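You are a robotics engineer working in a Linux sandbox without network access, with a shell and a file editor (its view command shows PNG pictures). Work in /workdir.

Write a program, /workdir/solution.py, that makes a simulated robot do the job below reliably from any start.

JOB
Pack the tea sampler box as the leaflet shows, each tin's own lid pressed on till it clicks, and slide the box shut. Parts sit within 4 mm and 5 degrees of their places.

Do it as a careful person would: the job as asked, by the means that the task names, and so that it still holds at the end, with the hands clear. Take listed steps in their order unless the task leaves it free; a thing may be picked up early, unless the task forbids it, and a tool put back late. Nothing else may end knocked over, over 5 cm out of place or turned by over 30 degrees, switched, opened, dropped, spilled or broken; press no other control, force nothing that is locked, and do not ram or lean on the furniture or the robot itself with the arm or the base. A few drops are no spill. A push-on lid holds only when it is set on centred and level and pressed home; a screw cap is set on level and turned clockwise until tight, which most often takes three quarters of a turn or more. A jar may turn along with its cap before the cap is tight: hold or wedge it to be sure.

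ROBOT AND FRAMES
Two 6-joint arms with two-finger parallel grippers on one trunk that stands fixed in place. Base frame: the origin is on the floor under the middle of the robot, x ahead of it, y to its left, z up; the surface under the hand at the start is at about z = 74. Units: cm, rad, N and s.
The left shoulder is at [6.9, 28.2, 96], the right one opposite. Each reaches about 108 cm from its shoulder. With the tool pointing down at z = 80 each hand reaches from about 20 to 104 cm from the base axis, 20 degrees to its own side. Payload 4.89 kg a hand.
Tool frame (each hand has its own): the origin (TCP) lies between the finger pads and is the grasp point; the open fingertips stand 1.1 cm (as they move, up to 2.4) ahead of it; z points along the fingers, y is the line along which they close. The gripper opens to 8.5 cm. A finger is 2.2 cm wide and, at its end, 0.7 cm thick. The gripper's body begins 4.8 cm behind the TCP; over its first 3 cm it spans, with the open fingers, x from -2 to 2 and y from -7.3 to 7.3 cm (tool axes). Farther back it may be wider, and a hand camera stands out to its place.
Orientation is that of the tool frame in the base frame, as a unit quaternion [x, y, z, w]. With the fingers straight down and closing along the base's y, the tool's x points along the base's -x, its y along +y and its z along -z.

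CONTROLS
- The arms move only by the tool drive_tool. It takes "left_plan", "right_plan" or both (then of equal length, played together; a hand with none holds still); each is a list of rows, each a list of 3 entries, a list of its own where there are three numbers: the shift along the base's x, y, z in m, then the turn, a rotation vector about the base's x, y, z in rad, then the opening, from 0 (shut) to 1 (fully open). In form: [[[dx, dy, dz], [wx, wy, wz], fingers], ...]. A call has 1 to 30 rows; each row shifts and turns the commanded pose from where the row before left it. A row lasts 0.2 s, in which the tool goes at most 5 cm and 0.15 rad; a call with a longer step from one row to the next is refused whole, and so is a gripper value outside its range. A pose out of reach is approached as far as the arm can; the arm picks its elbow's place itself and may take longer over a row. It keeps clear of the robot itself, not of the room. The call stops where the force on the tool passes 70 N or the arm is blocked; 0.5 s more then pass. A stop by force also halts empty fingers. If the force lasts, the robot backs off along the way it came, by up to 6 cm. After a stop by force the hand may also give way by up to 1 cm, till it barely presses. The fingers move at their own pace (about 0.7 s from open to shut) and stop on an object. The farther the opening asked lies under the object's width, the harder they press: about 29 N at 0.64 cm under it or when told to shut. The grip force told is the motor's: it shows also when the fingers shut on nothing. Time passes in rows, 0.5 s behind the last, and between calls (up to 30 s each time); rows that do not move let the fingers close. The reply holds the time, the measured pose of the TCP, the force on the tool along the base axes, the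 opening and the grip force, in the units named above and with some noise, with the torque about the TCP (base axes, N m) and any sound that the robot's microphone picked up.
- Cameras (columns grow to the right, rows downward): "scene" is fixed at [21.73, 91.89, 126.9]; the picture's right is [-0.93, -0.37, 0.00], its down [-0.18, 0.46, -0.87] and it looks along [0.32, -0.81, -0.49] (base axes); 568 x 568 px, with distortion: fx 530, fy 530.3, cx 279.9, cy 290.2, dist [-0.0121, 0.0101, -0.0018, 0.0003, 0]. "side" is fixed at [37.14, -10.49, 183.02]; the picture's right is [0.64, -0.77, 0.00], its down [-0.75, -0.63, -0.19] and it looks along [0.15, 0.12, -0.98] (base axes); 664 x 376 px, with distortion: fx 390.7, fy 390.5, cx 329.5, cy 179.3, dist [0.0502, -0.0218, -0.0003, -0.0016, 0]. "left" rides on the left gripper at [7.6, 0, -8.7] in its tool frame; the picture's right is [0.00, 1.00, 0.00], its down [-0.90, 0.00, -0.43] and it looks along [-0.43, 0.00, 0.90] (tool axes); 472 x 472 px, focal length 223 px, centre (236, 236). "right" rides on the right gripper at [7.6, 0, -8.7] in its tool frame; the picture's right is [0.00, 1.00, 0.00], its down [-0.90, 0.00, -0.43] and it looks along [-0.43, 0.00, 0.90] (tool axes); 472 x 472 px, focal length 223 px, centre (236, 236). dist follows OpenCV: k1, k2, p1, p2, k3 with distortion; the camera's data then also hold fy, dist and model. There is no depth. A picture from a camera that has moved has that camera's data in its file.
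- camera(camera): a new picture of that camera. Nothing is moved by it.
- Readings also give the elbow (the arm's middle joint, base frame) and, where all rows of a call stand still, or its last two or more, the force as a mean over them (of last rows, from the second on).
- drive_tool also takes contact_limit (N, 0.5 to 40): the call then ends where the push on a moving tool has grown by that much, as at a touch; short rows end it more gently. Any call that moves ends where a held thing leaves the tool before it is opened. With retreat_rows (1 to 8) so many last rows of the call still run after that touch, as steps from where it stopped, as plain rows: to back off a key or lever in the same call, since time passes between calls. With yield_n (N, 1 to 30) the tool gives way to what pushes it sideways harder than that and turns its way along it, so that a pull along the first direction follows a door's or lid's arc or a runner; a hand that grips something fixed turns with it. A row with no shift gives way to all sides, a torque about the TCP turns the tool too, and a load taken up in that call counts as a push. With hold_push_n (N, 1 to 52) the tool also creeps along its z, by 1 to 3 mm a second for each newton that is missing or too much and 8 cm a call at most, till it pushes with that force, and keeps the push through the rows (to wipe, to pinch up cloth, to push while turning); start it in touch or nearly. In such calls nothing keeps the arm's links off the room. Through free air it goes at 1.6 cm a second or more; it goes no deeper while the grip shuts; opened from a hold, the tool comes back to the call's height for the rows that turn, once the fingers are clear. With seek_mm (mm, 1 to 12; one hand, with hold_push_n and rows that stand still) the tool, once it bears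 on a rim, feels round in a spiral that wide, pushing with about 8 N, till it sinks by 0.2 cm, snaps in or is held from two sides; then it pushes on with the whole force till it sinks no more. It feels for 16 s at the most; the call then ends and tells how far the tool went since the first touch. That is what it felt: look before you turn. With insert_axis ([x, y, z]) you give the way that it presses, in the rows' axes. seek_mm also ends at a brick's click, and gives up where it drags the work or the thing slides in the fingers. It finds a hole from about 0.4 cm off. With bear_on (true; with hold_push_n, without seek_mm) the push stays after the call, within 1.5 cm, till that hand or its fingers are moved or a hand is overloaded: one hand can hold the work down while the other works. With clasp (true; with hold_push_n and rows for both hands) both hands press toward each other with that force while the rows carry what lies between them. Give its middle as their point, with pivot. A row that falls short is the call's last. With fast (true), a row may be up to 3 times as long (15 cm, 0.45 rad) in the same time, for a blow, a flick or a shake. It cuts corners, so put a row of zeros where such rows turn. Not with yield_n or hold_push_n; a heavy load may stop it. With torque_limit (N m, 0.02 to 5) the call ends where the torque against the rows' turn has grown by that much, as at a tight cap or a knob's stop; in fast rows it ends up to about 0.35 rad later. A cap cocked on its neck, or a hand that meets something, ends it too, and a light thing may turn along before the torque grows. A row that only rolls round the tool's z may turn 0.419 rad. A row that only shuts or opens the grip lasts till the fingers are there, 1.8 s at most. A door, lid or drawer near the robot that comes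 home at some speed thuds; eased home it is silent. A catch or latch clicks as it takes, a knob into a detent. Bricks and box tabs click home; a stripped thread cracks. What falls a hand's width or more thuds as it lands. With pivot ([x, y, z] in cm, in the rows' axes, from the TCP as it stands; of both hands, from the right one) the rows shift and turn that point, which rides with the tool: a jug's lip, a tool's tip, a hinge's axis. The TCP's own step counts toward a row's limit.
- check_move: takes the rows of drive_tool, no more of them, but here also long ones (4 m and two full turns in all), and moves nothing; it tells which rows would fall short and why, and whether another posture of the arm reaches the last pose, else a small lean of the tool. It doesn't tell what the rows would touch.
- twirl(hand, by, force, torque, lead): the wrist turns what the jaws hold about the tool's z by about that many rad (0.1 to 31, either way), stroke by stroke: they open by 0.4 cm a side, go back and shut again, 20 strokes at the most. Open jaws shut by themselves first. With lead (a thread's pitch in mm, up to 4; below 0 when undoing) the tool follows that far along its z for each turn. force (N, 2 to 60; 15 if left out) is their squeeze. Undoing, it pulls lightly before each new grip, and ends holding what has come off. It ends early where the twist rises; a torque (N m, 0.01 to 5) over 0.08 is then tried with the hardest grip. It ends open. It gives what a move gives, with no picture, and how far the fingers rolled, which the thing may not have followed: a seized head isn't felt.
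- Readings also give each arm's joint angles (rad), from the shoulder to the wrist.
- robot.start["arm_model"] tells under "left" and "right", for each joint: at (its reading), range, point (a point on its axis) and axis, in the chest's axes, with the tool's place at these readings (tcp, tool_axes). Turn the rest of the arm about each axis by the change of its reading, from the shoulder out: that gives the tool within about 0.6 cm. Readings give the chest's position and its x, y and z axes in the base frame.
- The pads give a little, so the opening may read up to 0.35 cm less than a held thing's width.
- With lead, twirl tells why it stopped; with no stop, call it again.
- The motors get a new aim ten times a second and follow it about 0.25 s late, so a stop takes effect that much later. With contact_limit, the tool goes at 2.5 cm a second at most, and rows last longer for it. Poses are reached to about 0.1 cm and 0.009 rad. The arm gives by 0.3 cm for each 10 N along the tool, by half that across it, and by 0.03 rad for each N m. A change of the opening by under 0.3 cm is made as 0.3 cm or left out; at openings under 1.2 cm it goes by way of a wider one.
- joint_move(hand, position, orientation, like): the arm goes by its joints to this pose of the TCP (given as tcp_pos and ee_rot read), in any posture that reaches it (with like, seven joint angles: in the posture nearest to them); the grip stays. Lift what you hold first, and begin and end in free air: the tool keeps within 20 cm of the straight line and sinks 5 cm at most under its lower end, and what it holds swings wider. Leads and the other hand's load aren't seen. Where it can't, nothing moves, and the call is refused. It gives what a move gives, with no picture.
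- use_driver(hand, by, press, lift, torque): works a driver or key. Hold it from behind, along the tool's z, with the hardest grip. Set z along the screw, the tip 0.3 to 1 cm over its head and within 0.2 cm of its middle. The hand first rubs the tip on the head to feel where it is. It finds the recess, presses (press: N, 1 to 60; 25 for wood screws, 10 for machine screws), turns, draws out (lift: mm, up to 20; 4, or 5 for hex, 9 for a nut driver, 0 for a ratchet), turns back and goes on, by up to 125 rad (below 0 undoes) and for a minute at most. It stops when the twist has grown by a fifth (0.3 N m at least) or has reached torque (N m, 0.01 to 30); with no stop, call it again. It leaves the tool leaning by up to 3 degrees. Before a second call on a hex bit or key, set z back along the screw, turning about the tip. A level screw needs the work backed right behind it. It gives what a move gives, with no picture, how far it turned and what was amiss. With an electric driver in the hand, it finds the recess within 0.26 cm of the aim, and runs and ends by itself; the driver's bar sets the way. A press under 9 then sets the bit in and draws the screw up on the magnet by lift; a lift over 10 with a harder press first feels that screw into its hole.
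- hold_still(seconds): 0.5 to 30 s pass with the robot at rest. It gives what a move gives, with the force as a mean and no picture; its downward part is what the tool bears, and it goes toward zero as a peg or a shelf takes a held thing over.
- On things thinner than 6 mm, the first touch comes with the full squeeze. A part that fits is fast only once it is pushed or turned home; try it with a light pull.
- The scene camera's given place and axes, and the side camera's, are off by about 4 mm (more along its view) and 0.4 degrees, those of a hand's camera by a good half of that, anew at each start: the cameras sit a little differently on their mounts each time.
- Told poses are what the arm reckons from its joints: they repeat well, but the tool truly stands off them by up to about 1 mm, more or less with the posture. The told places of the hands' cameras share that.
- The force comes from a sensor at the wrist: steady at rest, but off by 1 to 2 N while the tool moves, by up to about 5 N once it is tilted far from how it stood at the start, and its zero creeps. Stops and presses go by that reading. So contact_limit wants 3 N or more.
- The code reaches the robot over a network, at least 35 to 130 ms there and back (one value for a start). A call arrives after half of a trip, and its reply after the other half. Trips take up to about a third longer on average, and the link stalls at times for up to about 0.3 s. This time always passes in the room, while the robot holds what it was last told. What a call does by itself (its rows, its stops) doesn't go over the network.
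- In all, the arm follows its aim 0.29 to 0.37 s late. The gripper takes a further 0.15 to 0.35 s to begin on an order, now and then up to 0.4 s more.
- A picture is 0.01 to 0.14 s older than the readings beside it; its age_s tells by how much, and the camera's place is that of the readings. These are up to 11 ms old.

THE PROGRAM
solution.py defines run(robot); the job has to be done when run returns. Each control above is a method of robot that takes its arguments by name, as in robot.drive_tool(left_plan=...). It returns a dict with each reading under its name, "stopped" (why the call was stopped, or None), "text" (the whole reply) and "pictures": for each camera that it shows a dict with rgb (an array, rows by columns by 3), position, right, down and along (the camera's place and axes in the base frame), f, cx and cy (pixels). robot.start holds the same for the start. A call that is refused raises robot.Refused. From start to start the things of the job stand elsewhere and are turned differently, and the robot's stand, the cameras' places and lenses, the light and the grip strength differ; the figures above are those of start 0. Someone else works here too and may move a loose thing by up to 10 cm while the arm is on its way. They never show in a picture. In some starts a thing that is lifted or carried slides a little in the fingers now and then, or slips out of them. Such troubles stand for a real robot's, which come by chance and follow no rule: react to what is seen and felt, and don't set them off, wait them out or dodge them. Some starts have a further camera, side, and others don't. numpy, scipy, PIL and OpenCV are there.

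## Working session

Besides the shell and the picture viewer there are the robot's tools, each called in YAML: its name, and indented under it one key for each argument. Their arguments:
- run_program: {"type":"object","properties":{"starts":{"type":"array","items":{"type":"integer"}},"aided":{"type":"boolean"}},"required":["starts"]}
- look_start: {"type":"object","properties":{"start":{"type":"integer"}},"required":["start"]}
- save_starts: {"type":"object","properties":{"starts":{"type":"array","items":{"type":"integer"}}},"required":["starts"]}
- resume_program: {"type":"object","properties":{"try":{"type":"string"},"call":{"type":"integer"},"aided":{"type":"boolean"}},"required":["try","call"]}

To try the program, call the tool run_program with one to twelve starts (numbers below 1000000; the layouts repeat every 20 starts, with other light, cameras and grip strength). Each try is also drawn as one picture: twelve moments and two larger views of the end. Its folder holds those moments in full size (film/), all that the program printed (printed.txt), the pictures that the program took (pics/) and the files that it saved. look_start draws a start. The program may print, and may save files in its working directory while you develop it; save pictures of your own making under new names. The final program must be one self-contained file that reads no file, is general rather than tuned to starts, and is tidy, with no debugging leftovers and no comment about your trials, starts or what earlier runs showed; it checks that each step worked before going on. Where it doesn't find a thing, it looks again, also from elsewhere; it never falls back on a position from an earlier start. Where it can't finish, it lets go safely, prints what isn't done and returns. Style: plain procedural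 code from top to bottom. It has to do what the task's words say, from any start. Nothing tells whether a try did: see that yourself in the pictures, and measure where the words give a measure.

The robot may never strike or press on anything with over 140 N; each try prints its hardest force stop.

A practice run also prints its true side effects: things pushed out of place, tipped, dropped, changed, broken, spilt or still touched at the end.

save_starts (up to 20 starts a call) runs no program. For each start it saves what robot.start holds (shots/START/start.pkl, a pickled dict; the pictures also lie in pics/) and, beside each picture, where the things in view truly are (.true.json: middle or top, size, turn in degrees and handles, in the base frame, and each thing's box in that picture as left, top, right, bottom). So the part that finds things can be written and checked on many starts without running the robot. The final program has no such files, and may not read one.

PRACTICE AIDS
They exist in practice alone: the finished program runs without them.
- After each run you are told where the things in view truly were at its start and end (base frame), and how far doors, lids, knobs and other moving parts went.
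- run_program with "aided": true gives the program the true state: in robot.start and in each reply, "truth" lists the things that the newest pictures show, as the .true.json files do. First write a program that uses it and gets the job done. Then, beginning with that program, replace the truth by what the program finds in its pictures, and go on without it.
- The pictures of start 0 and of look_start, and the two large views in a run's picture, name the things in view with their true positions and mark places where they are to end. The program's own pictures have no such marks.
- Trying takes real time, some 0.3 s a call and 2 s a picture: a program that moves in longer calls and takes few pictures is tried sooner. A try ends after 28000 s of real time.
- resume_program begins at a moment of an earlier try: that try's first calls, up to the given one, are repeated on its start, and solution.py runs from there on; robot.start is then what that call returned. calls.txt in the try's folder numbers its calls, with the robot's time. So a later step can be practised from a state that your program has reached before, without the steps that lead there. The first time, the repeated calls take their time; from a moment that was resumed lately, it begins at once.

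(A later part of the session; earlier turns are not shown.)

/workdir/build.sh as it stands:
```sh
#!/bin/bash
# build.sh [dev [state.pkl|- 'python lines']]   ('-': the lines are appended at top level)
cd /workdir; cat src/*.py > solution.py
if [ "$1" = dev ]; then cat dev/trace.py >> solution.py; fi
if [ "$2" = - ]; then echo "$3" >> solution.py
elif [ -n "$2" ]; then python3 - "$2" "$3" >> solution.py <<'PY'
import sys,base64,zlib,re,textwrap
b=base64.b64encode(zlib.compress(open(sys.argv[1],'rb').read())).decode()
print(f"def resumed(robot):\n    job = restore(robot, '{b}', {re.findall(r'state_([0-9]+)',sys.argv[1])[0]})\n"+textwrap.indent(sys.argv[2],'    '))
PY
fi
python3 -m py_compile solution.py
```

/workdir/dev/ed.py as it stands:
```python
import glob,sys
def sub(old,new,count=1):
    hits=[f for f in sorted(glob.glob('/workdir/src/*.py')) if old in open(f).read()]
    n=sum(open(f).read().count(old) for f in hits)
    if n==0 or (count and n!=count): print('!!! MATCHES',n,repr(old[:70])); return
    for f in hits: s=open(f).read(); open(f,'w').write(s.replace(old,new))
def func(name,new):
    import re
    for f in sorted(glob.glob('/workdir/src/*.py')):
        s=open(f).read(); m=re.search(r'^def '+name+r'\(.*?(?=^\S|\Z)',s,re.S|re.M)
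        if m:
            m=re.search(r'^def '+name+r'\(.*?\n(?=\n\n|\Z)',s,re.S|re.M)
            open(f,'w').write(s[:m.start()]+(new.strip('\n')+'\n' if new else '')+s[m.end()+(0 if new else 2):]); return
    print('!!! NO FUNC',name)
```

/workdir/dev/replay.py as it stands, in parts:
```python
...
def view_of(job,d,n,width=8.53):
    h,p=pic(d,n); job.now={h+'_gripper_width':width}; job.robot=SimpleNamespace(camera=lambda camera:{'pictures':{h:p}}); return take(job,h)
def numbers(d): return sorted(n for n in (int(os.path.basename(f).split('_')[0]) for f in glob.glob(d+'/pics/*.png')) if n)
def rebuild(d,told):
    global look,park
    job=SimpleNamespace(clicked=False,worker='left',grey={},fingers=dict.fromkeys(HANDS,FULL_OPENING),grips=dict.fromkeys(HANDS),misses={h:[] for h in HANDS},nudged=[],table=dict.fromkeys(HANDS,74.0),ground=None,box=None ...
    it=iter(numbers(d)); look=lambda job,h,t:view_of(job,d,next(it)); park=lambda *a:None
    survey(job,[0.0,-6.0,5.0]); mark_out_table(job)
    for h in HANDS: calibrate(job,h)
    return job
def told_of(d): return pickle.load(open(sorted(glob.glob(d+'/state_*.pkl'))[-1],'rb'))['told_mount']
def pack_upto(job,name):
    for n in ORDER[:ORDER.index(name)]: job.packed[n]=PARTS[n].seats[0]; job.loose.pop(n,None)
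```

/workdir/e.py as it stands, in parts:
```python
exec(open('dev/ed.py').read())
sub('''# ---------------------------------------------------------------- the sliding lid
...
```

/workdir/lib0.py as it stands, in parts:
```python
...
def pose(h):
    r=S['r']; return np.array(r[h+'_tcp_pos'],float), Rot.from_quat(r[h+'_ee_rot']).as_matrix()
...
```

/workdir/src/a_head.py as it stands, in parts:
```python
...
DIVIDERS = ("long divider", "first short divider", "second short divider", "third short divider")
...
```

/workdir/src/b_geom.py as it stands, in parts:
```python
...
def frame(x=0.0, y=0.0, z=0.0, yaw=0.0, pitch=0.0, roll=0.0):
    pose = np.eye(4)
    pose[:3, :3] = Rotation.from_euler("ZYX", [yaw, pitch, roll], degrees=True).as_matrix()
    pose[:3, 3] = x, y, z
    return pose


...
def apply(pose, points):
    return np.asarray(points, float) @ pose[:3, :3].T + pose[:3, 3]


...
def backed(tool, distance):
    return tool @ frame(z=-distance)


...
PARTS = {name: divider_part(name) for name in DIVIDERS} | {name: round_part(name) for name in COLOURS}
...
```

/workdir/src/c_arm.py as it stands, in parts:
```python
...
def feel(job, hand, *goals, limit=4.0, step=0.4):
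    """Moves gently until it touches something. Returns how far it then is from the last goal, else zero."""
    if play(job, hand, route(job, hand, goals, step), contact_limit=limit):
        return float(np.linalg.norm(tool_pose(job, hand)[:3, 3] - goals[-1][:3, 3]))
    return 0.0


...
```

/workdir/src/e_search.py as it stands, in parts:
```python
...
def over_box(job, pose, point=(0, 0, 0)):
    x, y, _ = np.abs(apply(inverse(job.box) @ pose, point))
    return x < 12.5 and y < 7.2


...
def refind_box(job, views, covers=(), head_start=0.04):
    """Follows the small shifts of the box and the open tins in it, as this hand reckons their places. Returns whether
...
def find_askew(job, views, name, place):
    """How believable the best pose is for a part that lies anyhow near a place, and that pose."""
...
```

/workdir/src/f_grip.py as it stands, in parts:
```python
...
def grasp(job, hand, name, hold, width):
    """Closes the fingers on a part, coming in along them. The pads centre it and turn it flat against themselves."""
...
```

```bash
cd /workdir; ./build.sh; cmp solution.py solution_clean_v5.py && echo restored; cat src/f_grip.py
```

```text
restored
# ---------------------------------------------------------------- picking up

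def strain(hand, tool):
    """Grows as the wrist and the arm come near to their limits and as the tool leans."""
    angle, spare = posture(hand, tool)
    return max(0.0, abs(angle) - 145) / 10 + abs(angle) / 2000 + max(0.0, 10 - spare) / 4 + tilt_of(tool @ DOWN) / 100


def tried_before(job, hand, tool):
    """Grows with each grasp that this hand has missed at that place, the more the more alike it was."""
    steps = [twist(missed, tool) for missed in job.misses[hand]]
    return sum(0.5 + (np.linalg.norm(step[3:]) < 0.4) for step in steps if np.linalg.norm(step[:3]) < 3.0)


def ease_of(job, hand, name, tool, width, clearance):
    """How easily the hand takes a part of this width at this pose, and the opening to come with. None if it can't."""
    others, own = things(job, name), [(job.loose[name], PARTS[name].seen)]
    shut = apply(tool, hand_shape(width).edges[:, :3])
    if (tilt_of(tool @ DOWN) > 50 or not within_reach(hand, tool) or shut[:, 2].min() < job.table[hand] + 0.03
            or gap(shut, others, 0.1) < clearance):
        return None
    choices, trouble = [], strain(hand, tool) + tried_before(job, hand, tool)
    for wide in (width + 1.5, width + 1.0, width + 0.5):
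        points = apply(tool, hand_shape(wide).edges[:, :3])
        room, play_room = gap(points - 0.3 * tool[:3, 2], others, 1.5), gap(points, own, 1.0)
        if play_room > 0.1 and room > clearance:
            choices.append((min(room, play_room) + 0.3 * room - trouble, wide))
        if room > play_room > 0.5:
            break
    return max(choices, default=None)


def best_seat(job, hand, name, hold):
    """The seat that is easiest to reach with this hold, and what it costs."""
    def cost(seat):
        tool = job.box @ seat @ hold
        room = leaflet_gap(job, apply(tool, hand_shape(FULL_OPENING).edges[::3, :3]))
        reached = within_reach(hand, tool) and within_reach(hand, raised(tool, CLEAR_HEIGHT))
        return strain(hand, tool) + max(0.0, 1.5 - room) + 100 * (not reached)

    seat = min(PARTS[name].seats, key=cost)
    return seat, cost(seat) + 2.0 * (hold[2, 3] - PARTS[name].holds[0][2, 3])


def choose_hold(job, name, clearance):
    """The easiest way to take a part so that it can be put in: the hand, the part's spin, the hold and the opening."""
    part, choices = PARTS[name], []
    place = job.box @ frame(30.0) if part.kind == "lid" else job.loose[name]
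    for hand, hold in product(HANDS, part.holds):
        cost = best_seat(job, hand, name, hold)[1] + hand_cost(job, hand, place)
        for spin in part.spins if cost < 100 else ():
            tool = job.loose[name] @ frame(yaw=spin) @ hold
            ease = ease_of(job, hand, name, tool, part.width, clearance)
            if ease and tried_before(job, hand, tool) < 2.0:
                choices.append((ease[0] - cost, hand, frame(yaw=spin), hold, ease[1]))
    return max(choices, key=itemgetter(0))[1:] if choices else None


def spot(job, hand, name, level):
    """Measures a part that stands at this level, close to where it was seen last."""
    view, part, pose = take(job, hand), PARTS[name], job.loose[name]
    pose = frame(*pose[:2, 3], job.table[hand] + level, yaw_of(pose))
    offsets = sidesteps(0.4) + [frame(yaw=180)] * (part.kind == "long")
    spread = [0.5, 0.5, 0, 0, 0, 0.05 * (name not in COLOURS)]
    pose, support = fit_widely(job, [view], part.seen, pose, spread, offsets, [(job.box, FILLED_BOX)])
    if support < 0.6:
        raise Trouble(f"the {name} is not where it was")
    turned = abs(wrap(yaw_of(pose) - yaw_of(job.loose[name]))) > 90
    job.loose[name] = pose
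    return turned


def note_grip(job, hand, name, pose):
    """From now on the part is held, at this pose in the tool's frame."""
    del job.loose[name]
    job.grips[hand] = SimpleNamespace(name=name, hand=hand, width=opening(job, hand), pose=pose)
    return job.grips[hand]


def grasp(job, hand, name, hold, width):
    """Closes the fingers on a part, coming in along them. The pads centre it and turn it flat against themselves."""
    goal = job.loose[name] @ hold
    job.misses[hand].append(goal)
    if not feel(job, hand, backed(goal, 2.0), limit=6.0, step=0.5):
        settle(job, hand, backed(goal, 2.0), 0.08)
        feel(job, hand, goal, limit=5.0)
    x, _, z, _, pitch, _ = twist(tool_pose(job, hand), goal)
    if np.hypot(x, z) < 0.3:
        wide, found = job.fingers[hand], set_fingers(job, hand, width - 0.8)
        if abs(found - width + 0.05) < 0.3 and found > 0.4 * width:
            del job.misses[hand][-1]
            return note_grip(job, hand, name, nudge([x, 0, z, 0, pitch, 0]) @ inverse(hold))
        set_fingers(job, hand, wide)
    play(job, hand, route(job, hand, [backed(goal, 5.0)], 1.5))
    raise Trouble(f"the fingers missed the {name}")


def fetch(job, name):
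    """Takes a part. Returns the grip if it can be put in from that, else None."""
    for clearance in CLEARANCES:
        if choice := choose_hold(job, name, clearance):
            return fetch_upright(job, name, *choice)
        ways = {hand: pinches for hand in HANDS if (pinches := pinches_on(job, hand, name, clearance))}
        ease = max((pinches[0][0] for pinches in ways.values()), default=-9.0)
        may_drag = job.nudged.count(name) < 3 and not over_box(job, job.loose[name], PARTS[name].middle)
        if ease < 0 and clearance == CLEARANCES[0] and may_drag and (plan := plan_drag(job, name, ease + 0.5)):
            return drag(job, name, *plan)
        if ways:
            return fetch_askew(job, name, ways)
    raise Trouble(f"the fingers cannot get at the {name}")


def plan_drag(job, name, least):
    """How to drag a part to where it can be taken with more than this ease: the hand, the tool's pose and the shift."""
    pose, others, hand_points = job.loose[name], things(job, name), hand_shape(0.0).edges[:, :3]
    hand, points = "left" if pose[1, 3] > 0 else "right", apply(pose, PARTS[name].whole.edges[:, :3])
    x, y, _ = points[points[:, 2] > points[:, 2].max() - 0.5].mean(0)
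    tools = [tool_at(x, y, points[:, 2].max() + tip_length(0), yaw) @ frame(aside)
             for aside, yaw in product((0.0, 0.7), range(0, 360, 30))]
    points, plans = points + (0, 0, 0.25), []
    for direction in circle(1, 0, 12)[:, :3]:
        rooms = [gap(points + distance * direction, others) for distance in np.arange(0, 5, 0.25)]
        free = 0.25 * np.argmax(np.r_[rooms, -9] < min(rooms[0], 0.0) - 0.05) - 0.25
        for shift in (frame(*(share * free * direction)) for share in (0.5, 0.9) if free > 0.4):
            job.loose[name] = shift @ pose
            for ease, *_ in pinches_on(job, hand, name, CLEARANCES[0])[:1]:
                for tool in tools:
                    room = min(gap(apply(end, hand_points), others, 0.8) for end in (tool, shift @ tool))
                    if ease > least and room > 0.1 and within_reach(hand, tool):
                        merit = ease + room - strain(hand, tool) - apart(tool, frame(x, y)) / 4
                        plans.append((merit, hand, tool, shift))
    job.loose[name] = pose
    return max(plans, key=itemgetter(0))[1:] if plans else None


def drag(job, name, hand, tool, shift):
    """Presses on a part with the shut fingers and drags it along."""
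    job.fingers[take_on(job, hand, tool)] = 0.0
    job.nudged.append(name)
    travel(job, hand, backed(tool, 6.0))
    if 0 < feel(job, hand, backed(tool, -2.0)) < 3.0:
        play(job, hand, [backed(job.aim[hand], -0.3)])
        feel(job, hand, shift @ job.aim[hand], limit=15.0, step=0.25)
        job.loose[name] = shift @ job.loose[name]
    play(job, hand, route(job, hand, [backed(job.aim[hand], 6.0)], 1.5))
    job.lost.add(name)


def fetch_upright(job, name, hand, spin, hold, wide):
    part, pose = PARTS[name], job.loose[name]
    take_on(job, hand, pose)
    job.loose[name], job.fingers[hand], level = pose @ spin, wide, FLOOR * (name in DIVIDERS)
    travel(job, hand, backed(job.loose[name] @ hold, 6.0))
    if tilt_of(pose) < 4 and abs(pose[2, 3] - job.table[hand] - level) < 0.3 and not over_box(job, pose):
        if spot(job, hand, name, level):
            return fetch(job, name)
    grip = grasp(job, hand, name, hold, part.width)
    if name in DIVIDERS:
        feel(job, hand, backed(job.aim[hand], 1.6), limit=10.0)
    return grip


def pinches_on(job, hand, name, clearance):
    """All ways to take a part as it lies, the easiest first, as their ease, the hold, the width and the opening."""
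    pose, found = job.loose[name], []
    for (point, axis, width), sign in product(PARTS[name].pinches, (1, -1)):
        across = sign * pose[:3, :3] @ axis
        if abs(across[2]) < 0.75:
            down, upright = unit(across[2] * across - (0, 0, 1)), frame(*apply(pose, point))
            upright[:3, :3] = np.c_[np.cross(across, down), across, down]
            for swing, depth in product((0, -20, 20, -40, 40), (0.14, 0.4, 0.9)):
                tool = backed(upright @ frame(pitch=swing), tip_length(width) - depth)
                ease = ease_of(job, hand, name, tool, width, clearance)
                if ease:
                    found.append((ease[0] + depth, inverse(pose) @ tool, width, ease[1]))
    return sorted(found, key=lambda pinch: -pinch[0])


def free_spot(job, name, hands, xs=range(42, 90, 2)):
    """A place on the table with room around it, in easy reach of these hands."""
    others = [(pose, boxed(thing)) for pose, thing in things(job, name)]
    spots = np.array([(x, y, job.box[2, 3] + 1) for x in xs for y in range(-44, 45, 2)])
    spare = np.array([min(posture(hand, tool_at(x, y, z + 15))[1] for hand in hands) for x, y, z in spots])
    room = np.minimum(gaps(spots, others, 11.0), inland(job, spots) + 4)
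    return spots[np.argmax(room - np.maximum(0.0, 14 - spare) / 2 - 0.02 * np.abs(spots[:, 1]))]


def meeting_poses(giver, name, pinch, hold, point):
    """Where a part may be passed on above a point: both tools lean alike, each from its own side, cameras high."""
    across = SIDE[giver] * unit(hold[:3, 2] - pinch[:3, 2])
    up = 0.1 * (pinch[:3, 0] + hold[:3, 0]) - pinch[:3, 2] - hold[:3, 2]
    up, turn = unit(up - (up @ across) * across), np.eye(4)
    turn[:3, :3] = np.cross(across, up), across, up
    lean = max(tilt_of(turn @ tool @ DOWN) for tool in (pinch, hold))
    height = point[2] + CLEAR_HEIGHT + 2 + max(0.0, lean - 50) / 3
    return [frame(*point[:2], height, yaw) @ turn @ frame(*-PARTS[name].middle) for yaw in range(-45, 46, 15)]


def plan_handover(job, giver, name, pinches):
    """The best pinch from which the other hand can take over, with that hand's hold, its spin and the meeting pose."""
    part, taker, point, plans = PARTS[name], OTHER[giver], free_spot(job, name, HANDS, (54, 56)), []
    taking = hand_shape(part.width + 1.8)
    holds = [(hold, best_seat(job, taker, name, hold)[1]) for hold in part.holds if hold[2, 3] == part.holds[0][2, 3]]
    for pinch, (hold, cost), spin in product(pinches[:80], holds, part.spins):
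        ease, first, width, _ = pinch
        second, giving = frame(yaw=spin) @ hold, hand_shape(width + 1.0)
        if first[:3, 2] @ second[:3, 2] < 0.6:
            room = min(gap(apply(second, taking.edges[::2, :3]), [(first, giving)], 1.5),
                       gap(apply(first, giving.edges[::2, :3]), [(second, taking)], 1.5))
            for meeting in meeting_poses(giver, name, first, second, point) if room > 0.3 else ():
                tools = {giver: meeting @ first, taker: meeting @ second}
                if all(map(within_reach, tools, tools.values())):
                    strains = sum(map(strain, tools, tools.values()))
                    plans.append((ease + room - cost - strains, tools, pinch, hold, frame(yaw=spin), meeting))
    for hand in HANDS:
        park(job, hand)
    for _, tools, *plan in sorted(plans, key=itemgetter(0), reverse=True)[:200:4]:
        if all(can_come_in(job, hand, tool) for hand, tool in tools.items()):
            return plan
    return None


def fetch_askew(job, name, ways):
    """Takes a part as it lies. If it is turned over, it is passed to the other hand the right way round, and that
    hand's grip is returned; else it is set down where it can be taken better."""
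    pose = job.loose[name]
    giver = take_on(job, max(ways, key=lambda hand: ways[hand][0][0] - hand_cost(job, hand, pose)), pose)
    taker, plan = OTHER[giver], tilt_of(pose) > 10 and plan_handover(job, giver, name, ways[giver])
    _, first, width, job.fingers[giver] = plan[0] if plan else ways[giver][0]
    travel(job, giver, backed(pose @ first, 8.0))
    given = grasp(job, giver, name, first, width)
    feel(job, giver, backed(job.aim[giver], 1.5), limit=10.0)
    if not plan:
        free_hands(job)
        return None
    _, hold, spin, meeting = plan
    travel(job, giver, meeting @ inverse(given.pose))
    job.loose[name] = tool_pose(job, giver) @ given.pose @ spin
    job.fingers[taker] = PARTS[name].width + (1.0 if name == "scoop" else 1.8)
    travel(job, taker, backed(job.loose[name] @ hold, 8.0))
    grip = grasp(job, taker, name, hold, PARTS[name].width)
    job.grips[giver] = None
    let_go(job, giver, 1.0)
    move(job, giver, backed(job.aim[giver], 6.0))
    take_on(job, taker, meeting)
    return grip


def carry_aside(job, hand):
    """Brings what the hand holds to just above a free place on the table, turned so that it is easy to take again."""
    grip, tool = job.grips[hand], job.aim[hand]
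    if tilt_of(tool @ DOWN) > 52:
        tool = tool_at(*tool[:3, 3], heading(tool))
    middle = apply(tool @ grip.pose, PARTS[grip.name].middle)
    place = frame(*free_spot(job, grip.name, [hand])[:2], job.table[hand] - apply(tool, bulk(job, hand))[:, 2].min())

    def cost(goal):
        job.loose[grip.name] = goal @ grip.pose
        room = gap(apply(goal @ grip.pose, PARTS[grip.name].whole.edges[:, :3]), things(job, grip.name), 1.5)
        return strain(hand, goal) + (choose_hold(job, grip.name, CLEARANCES[0]) is None) - 2 * room

    goal = min((place @ frame(yaw=yaw) @ frame(*-middle[:2]) @ tool for yaw in range(0, 360, 30)), key=cost)
    del job.loose[grip.name]
    travel(job, take_on(job, hand, place), raised(goal, 2.0))


def free_hands(job):
    """Sets down what the hands hold."""
    for hand in HANDS:
        if job.grips[hand]:
            attempt(job, carry_aside, hand)
        if job.grips[hand]:
            feel(job, hand, raised(job.aim[hand], job.table[hand] - apply(job.aim[hand], bulk(job, hand))[:, 2].min()))
            let_go(job, hand, 1.0)
```

```bash
cd /workdir; cat > solution.py <<'E'
import numpy as np
def run(robot):
    s = robot.start
    print(s["right_tcp_pos"], s["right_ee_rot"], s["right_ft_force"], s["right_gripper_width"])
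    for k in range(4):
        r = robot.drive_tool(right_plan=[[[0, 0, 0.005], [0, 0, 0], 0.0]] * 4)
        print(r["right_tcp_pos"], r["right_ft_force"], r["right_gripper_width"], r["stopped"])
        robot.camera(camera="scene")
E
```

```text
(no output)
```

resume_program:
  try: "082_start163"
  call: 203

```text
start 163: the program ran to its end; ended at 314 s after 8 calls; force stops 0; side effects: sampler short1 is still touched; picture: runs/087_start163/film.png
truly, at the start (base frame, cm): sampler box middle [55.8, -9.6, 77.1], turned -88.0 degrees; long divider middle [50.2, -41.7, 76.4], turned -106.0 degrees; short divider middle [38.7, -38.3, 76.4], turned -106.0 degrees; short divider middle [42.6, -39.4, 76.4], turned -106.0 degrees; short divider middle [46.4, -40.5, 76.4], turned -106.0 degrees; rooibos tin middle [41.5, 40.3, 75.9], turned 97.0 degrees; mint tin middle [54.5, 27.0, 75.9], turned -78.0 degrees; hibiscus tin middle [61.7, 13.5, 75.9], turned -80.0 degrees; blue pea tin middle [57.1, 41.1, 75.9], turned -57.0 degrees; fennel tin middle [68.3, -4.9, 75.9], turned -20.0 degrees; cacao tin middle [69.9, 6.9, 75.9], turned -33.0 degrees; caddy scoop middle [67.9, -39.4, 74.9], turned 31.0 degrees; sliding lid middle [38.4, -8.3, 74.9], turned -87.0 degrees; rooibos lid middle [46.0, 29.5, 74.6], turned -136.0 degrees; mint lid middle [36.1, 11.1, 74.6], turned 160.0 degrees; hibiscus lid middle [53.6, 7.5, 74.6], turned 33.0 degrees
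truly, at the end (base frame, cm): sampler box middle [55.9, -12.5, 80.6], turned -86.0 degrees; long divider middle [55.8, -10.6, 81.2], turned -85.0 degrees; short divider middle [56.2, -16.0, 87.8], turned 18.0 degrees; short divider middle [55.9, -12.4, 82.2], turned 4.0 degrees; short divider middle [55.5, -7.3, 79.3], turned 4.0 degrees; rooibos tin middle [41.5, 40.3, 75.9], turned 97.0 degrees; mint tin middle [54.5, 27.0, 75.9], turned -78.0 degrees; hibiscus tin middle [61.7, 13.5, 75.9], turned -80.0 degrees; blue pea tin middle [57.1, 41.1, 75.9], turned -57.0 degrees; fennel tin middle [68.3, -4.9, 75.9], turned -20.0 degrees; cacao tin middle [69.9, 6.9, 75.9], turned -33.0 degrees; caddy scoop middle [67.9, -39.4, 74.9], turned 31.0 degrees; sliding lid middle [38.4, -8.3, 74.9], turned -87.0 degrees; rooibos lid middle [46.0, 29.5, 74.6], turned -136.0 degrees; mint lid middle [36.1, 11.1, 74.6], turned 160.0 degrees; hibiscus lid middle [53.6, 7.5, 74.6], turned 33.0 degrees
[53.68, -18.52, 82.09] [-0.082, 0.93, 0.356, -0.032] [0.4, 0.0, 2.2] 3.59
[53.68, -18.53, 84.11] [0.7, -1.5, 0.8] 3.59 None
[53.7, -18.58, 86.1] [0.5, -1.3, 0.2] 3.59 None
[53.69, -18.51, 88.13] [0.6, -2.2, 0.4] 3.59 None
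[53.69, -18.51, 90.11] [0.2, -1.9, 0.5] 3.59 None
```

```bash
cd /workdir; ./build.sh; cmp solution.py solution_clean_v5.py && echo restored; python3 - <<'E'
import glob,cv2,numpy as np
fs=sorted(glob.glob('runs/087_start163/pics/*scene.png'),key=lambda s:int(s.split('/')[-1].split('_')[0]))[-4:]
print(fs)
cv2.imwrite('v/a.png',np.hstack([cv2.imread(f)[130:450,130:450] for f in fs]))
E
```

```text
restored
['runs/087_start163/pics/238_scene.png', 'runs/087_start163/pics/240_scene.png', 'runs/087_start163/pics/242_scene.png', 'runs/087_start163/pics/244_scene.png']
```

View /workdir/v/a.png

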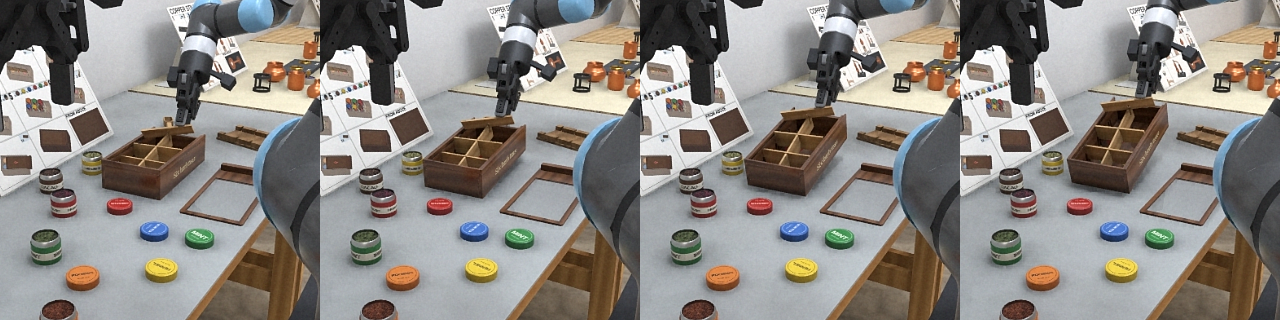

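```bash
cd /workdir; python3 - <<'E'
exec(open('dev/ed.py').read())
sub('''    given = grasp(job, giver, name, first, width)
    feel(job, giver, backed(job.aim[giver], 1.5), limit=10.0)
''','''    given = grasp(job, giver, name, first, width)
    feel(job, giver, way_out(job, name, pose, job.aim[giver]), limit=10.0)
''',1)
sub('''def fetch_askew(job, name, ways):''','''def way_out(job, name, pose, tool):
    """Where the tool goes first with a part that lay at this pose. A divider may be hooked in another one's slot."""
    if name in DIVIDERS and over_box(job, pose) and abs(pose[2, 2]) > 0.3:
        return frame(*(2.2 * np.sign(pose[2, 2]) * pose[:3, 2])) @ tool
    return backed(tool, 1.5)


def fetch_askew(job, name, ways):''',1)
E
cat > /tmp/rb163.py <<'E'
exec(open('/workdir/dev/replay.py').read())
d='runs/082_start163'
job=rebuild(d,told_of('runs/068_start230'))
name='third short divider'
pack_upto(job,name)
V=[view_of(job,d,n) for n in numbers(d) if 201<=n<=223]
print(len(V),refind_box(job,V))
s,p=find_askew(job,V,name,job.box@frame(6.3)); print(s,apply(p,PARTS[name].middle),p[:3,2])
job.loose[name]=p; job.lost.discard(name); job.worker='right'
pickle.dump({k:v for k,v in vars(job).items() if k not in('robot','now')},open(d+'/state_193.pkl','wb'))
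E
python3 /tmp/rb163.py
./build.sh dev runs/082_start163/state_193.pkl "job.aim={h:tool_pose(job,h) for h in HANDS}
DEV.most=300
pack(job,'third short divider')"
```

```text
8 True
0.69875 [ 56.036 -15.187  78.919] [-0.128  0.728  0.673]
```

resume_program:
  try: "082_start163"
  call: 193

```text
start 163: the program ran to its end; ended at 447 s after 107 calls; force stops 0; side effects: none; picture: runs/088_start163/film.png
truly, at the start (base frame, cm): sampler box middle [55.8, -9.6, 77.1], turned -88.0 degrees; long divider middle [50.2, -41.7, 76.4], turned -106.0 degrees; short divider middle [38.7, -38.3, 76.4], turned -106.0 degrees; short divider middle [42.6, -39.4, 76.4], turned -106.0 degrees; short divider middle [46.4, -40.5, 76.4], turned -106.0 degrees; rooibos tin middle [41.5, 40.3, 75.9], turned 97.0 degrees; mint tin middle [54.5, 27.0, 75.9], turned -78.0 degrees; hibiscus tin middle [61.7, 13.5, 75.9], turned -80.0 degrees; blue pea tin middle [57.1, 41.1, 75.9], turned -57.0 degrees; fennel tin middle [68.3, -4.9, 75.9], turned -20.0 degrees; cacao tin middle [69.9, 6.9, 75.9], turned -33.0 degrees; caddy scoop middle [67.9, -39.4, 74.9], turned 31.0 degrees; sliding lid middle [38.4, -8.3, 74.9], turned -87.0 degrees; rooibos lid middle [46.0, 29.5, 74.6], turned -136.0 degrees; mint lid middle [36.1, 11.1, 74.6], turned 160.0 degrees; hibiscus lid middle [53.6, 7.5, 74.6], turned 33.0 degrees
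truly, at the end (base frame, cm): sampler box middle [55.7, -9.2, 77.1], turned -88.0 degrees; long divider middle [55.6, -7.6, 76.4], turned -88.0 degrees; short divider middle [57.7, -29.7, 74.2], turned 36.0 degrees; short divider middle [55.7, -9.7, 76.4], turned 2.0 degrees; short divider middle [55.5, -4.0, 76.4], turned 2.0 degrees; rooibos tin middle [41.5, 40.3, 75.9], turned 97.0 degrees; mint tin middle [54.5, 27.0, 75.9], turned -78.0 degrees; hibiscus tin middle [61.7, 13.5, 75.9], turned -80.0 degrees; blue pea tin middle [57.1, 41.1, 75.9], turned -57.0 degrees; fennel tin middle [68.3, -4.9, 75.9], turned -20.0 degrees; cacao tin middle [69.9, 6.9, 75.9], turned -33.0 degrees; caddy scoop middle [67.9, -39.4, 74.9], turned 31.0 degrees; sliding lid middle [38.4, -8.3, 74.9], turned -87.0 degrees; rooibos lid middle [46.0, 29.5, 74.6], turned -136.0 degrees; mint lid middle [36.1, 11.1, 74.6], turned 160.0 degrees; hibiscus lid middle [53.6, 7.5, 74.6], turned 33.0 degrees
Trying again: the fingers missed the third short divider.
Trying again: the fingers missed the third short divider.
^^^^^
KeyboardInterrupt: too many calls

calls 301 clock 447.0
```

```bash
cd /workdir; cat runs/088_start163/log.txt | cut -c1-170 | head -24
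```

```text
#193 t=277 pack ['third short divider']
  pinches 26 0s best 0.91 w0.4
  pinches 28 0s best 0.93 w0.4
#193 t=277 fetch_askew ['third short divider']
  check right_plan every row is in reach
  check left_plan every row is in reach
  handover 2s ease -0.22 w3.6 pinch at [3.32 2.11 1.8 ] z [-0.19 -0.98 -0.  ] meet [54.9  17.1  83.39]
  #198 r lim 6.0 box[ 9.27 -2.46  8.36] F[ 0.3 -2.3  3. ] w4.08  
  #201 r lim 5.0 box[ 8.29 -2.6   7.36] F[ 0.6 -2.2  2.7] w4.08 row 5 (right hand): TOUCH 
  #202 TROUBLE in fetch_askew: the fingers missed the third short divider
#202 t=294 relocate ['third short divider']
#202 t=294 survey []
  box [55.78 -9.6  74.01] -87.6 lost {'third short divider'}
  #252 refind_box FILLED_BOX 0.88 [-0.04  0.05  0.    0.    0.   -0.14]
  #252 found 11s 0.69 base[ 56.02 -15.22  78.92] box[ 5.68 -0.03  4.86] tilt 47 yaw 17
  pinches 24 0s best 1.03 w0.4
  pinches 22 0s best 1.06 w0.4
#252 t=354 fetch_askew ['third short divider']
  handover 4s None
  #255 r lim 6.0 box[1.75 1.69 7.66] F[-0.8  3.8 -4.4] w1.87  
  #257 r lim 5.0 box[3.11 2.25 6.22] F[-0.5  3.9 -4.8] w1.87  
  #258 r fingers -0.40 -> 0.39 grip 38.9
  #258 r opened -0.40 -> 0.39 F[-0.8  4.2 -4.8]
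  #259 r lim 10.0 box[1.52 2.05 7.75] F[-0.3  3.8 -5.6] w0.39  
```

```bash
cd /workdir; tail -n +25 runs/088_start163/log.txt | cut -c1-170; cp runs/082_start163/state_193.pkl runs/082_start163/state_202.pkl
./build.sh dev runs/082_start163/state_202.pkl "job.aim={h:tool_pose(job,h) for h in HANDS}
name='third short divider'; pose=job.loose[name]; job.fingers['right']=2.8
note_grip(job,'right',name,inverse(job.aim['right'])@pose)
feel(job,'right',way_out(job,name,pose,job.aim['right']),limit=10.0)
travel(job,'right',frame(0,20,4)@job.aim['right'])"
```

```text
  #261 r lim 4.0 box[17.19  2.13  5.37] F[-0.4  3.3 -4.7] w0.39 row 2 (right hand): TOUCH 
  #262 r opened 1.39 -> 1.4 F[ 0.   3.1 -3.5]
  #265 r lim 6.0 box[19.05 -1.88  7.47] F[-1.   4.5 -5.1] w1.87  
  #267 r lim 5.0 box[20.23 -0.9   6.04] F[-1.3  4.  -5.1] w1.87  
  #268 r opened -0.40 -> 0.0 F[-1.2  3.8 -5.1]
  #269 r opened 1.90 -> 1.87 F[-1.   3.8 -5.3]
  #270 TROUBLE in fetch: the fingers missed the third short divider
#270 t=403 relocate ['third short divider']
#270 t=403 survey []
  box [55.71 -9.23 74.01] -87.7 lost {'third short divider'}
```

resume_program:
  try: "082_start163"
  call: 202

```text
start 163: the program ran to its end; ended at 313 s after 2 calls; force stops 0; side effects: sampler short1 is still touched; picture: runs/089_start163/film.png
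truly, at the start (base frame, cm): sampler box middle [55.8, -9.6, 77.1], turned -88.0 degrees; long divider middle [50.2, -41.7, 76.4], turned -106.0 degrees; short divider middle [38.7, -38.3, 76.4], turned -106.0 degrees; short divider middle [42.6, -39.4, 76.4], turned -106.0 degrees; short divider middle [46.4, -40.5, 76.4], turned -106.0 degrees; rooibos tin middle [41.5, 40.3, 75.9], turned 97.0 degrees; mint tin middle [54.5, 27.0, 75.9], turned -78.0 degrees; hibiscus tin middle [61.7, 13.5, 75.9], turned -80.0 degrees; blue pea tin middle [57.1, 41.1, 75.9], turned -57.0 degrees; fennel tin middle [68.3, -4.9, 75.9], turned -20.0 degrees; cacao tin middle [69.9, 6.9, 75.9], turned -33.0 degrees; caddy scoop middle [67.9, -39.4, 74.9], turned 31.0 degrees; sliding lid middle [38.4, -8.3, 74.9], turned -87.0 degrees; rooibos lid middle [46.0, 29.5, 74.6], turned -136.0 degrees; mint lid middle [36.1, 11.1, 74.6], turned 160.0 degrees; hibiscus lid middle [53.6, 7.5, 74.6], turned 33.0 degrees
truly, at the end (base frame, cm): sampler box middle [55.8, -9.5, 77.1], turned -88.0 degrees; long divider middle [55.7, -7.8, 76.4], turned -88.0 degrees; short divider middle [55.8, 6.4, 84.3], turned 17.0 degrees; short divider middle [55.9, -10.0, 76.4], turned 2.0 degrees; short divider middle [55.6, -4.2, 76.4], turned 2.0 degrees; rooibos tin middle [41.5, 40.3, 75.9], turned 97.0 degrees; mint tin middle [54.5, 27.0, 75.9], turned -78.0 degrees; hibiscus tin middle [61.7, 13.5, 75.9], turned -80.0 degrees; blue pea tin middle [57.1, 41.1, 75.9], turned -57.0 degrees; fennel tin middle [68.3, -4.9, 75.9], turned -20.0 degrees; cacao tin middle [69.9, 6.9, 75.9], turned -33.0 degrees; caddy scoop middle [67.9, -39.4, 74.9], turned 31.0 degrees; sliding lid middle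 [38.4, -8.3, 74.9], turned -87.0 degrees; rooibos lid middle [46.0, 29.5, 74.6], turned -136.0 degrees; mint lid middle [36.1, 11.1, 74.6], turned 160.0 degrees; hibiscus lid middle [53.6, 7.5, 74.6], turned 33.0 degrees
calls 204 clock 312.8
```

```bash
cd /workdir; ./build.sh; cp solution.py solution_clean_v5.py; awk 'length>120' solution.py | wc -l; grep -n "DEV\|pickle\|open(\|truth" solution.py | head; python3 -m pyflakes solution.py 2>/dev/null | head
```

```text
0
```

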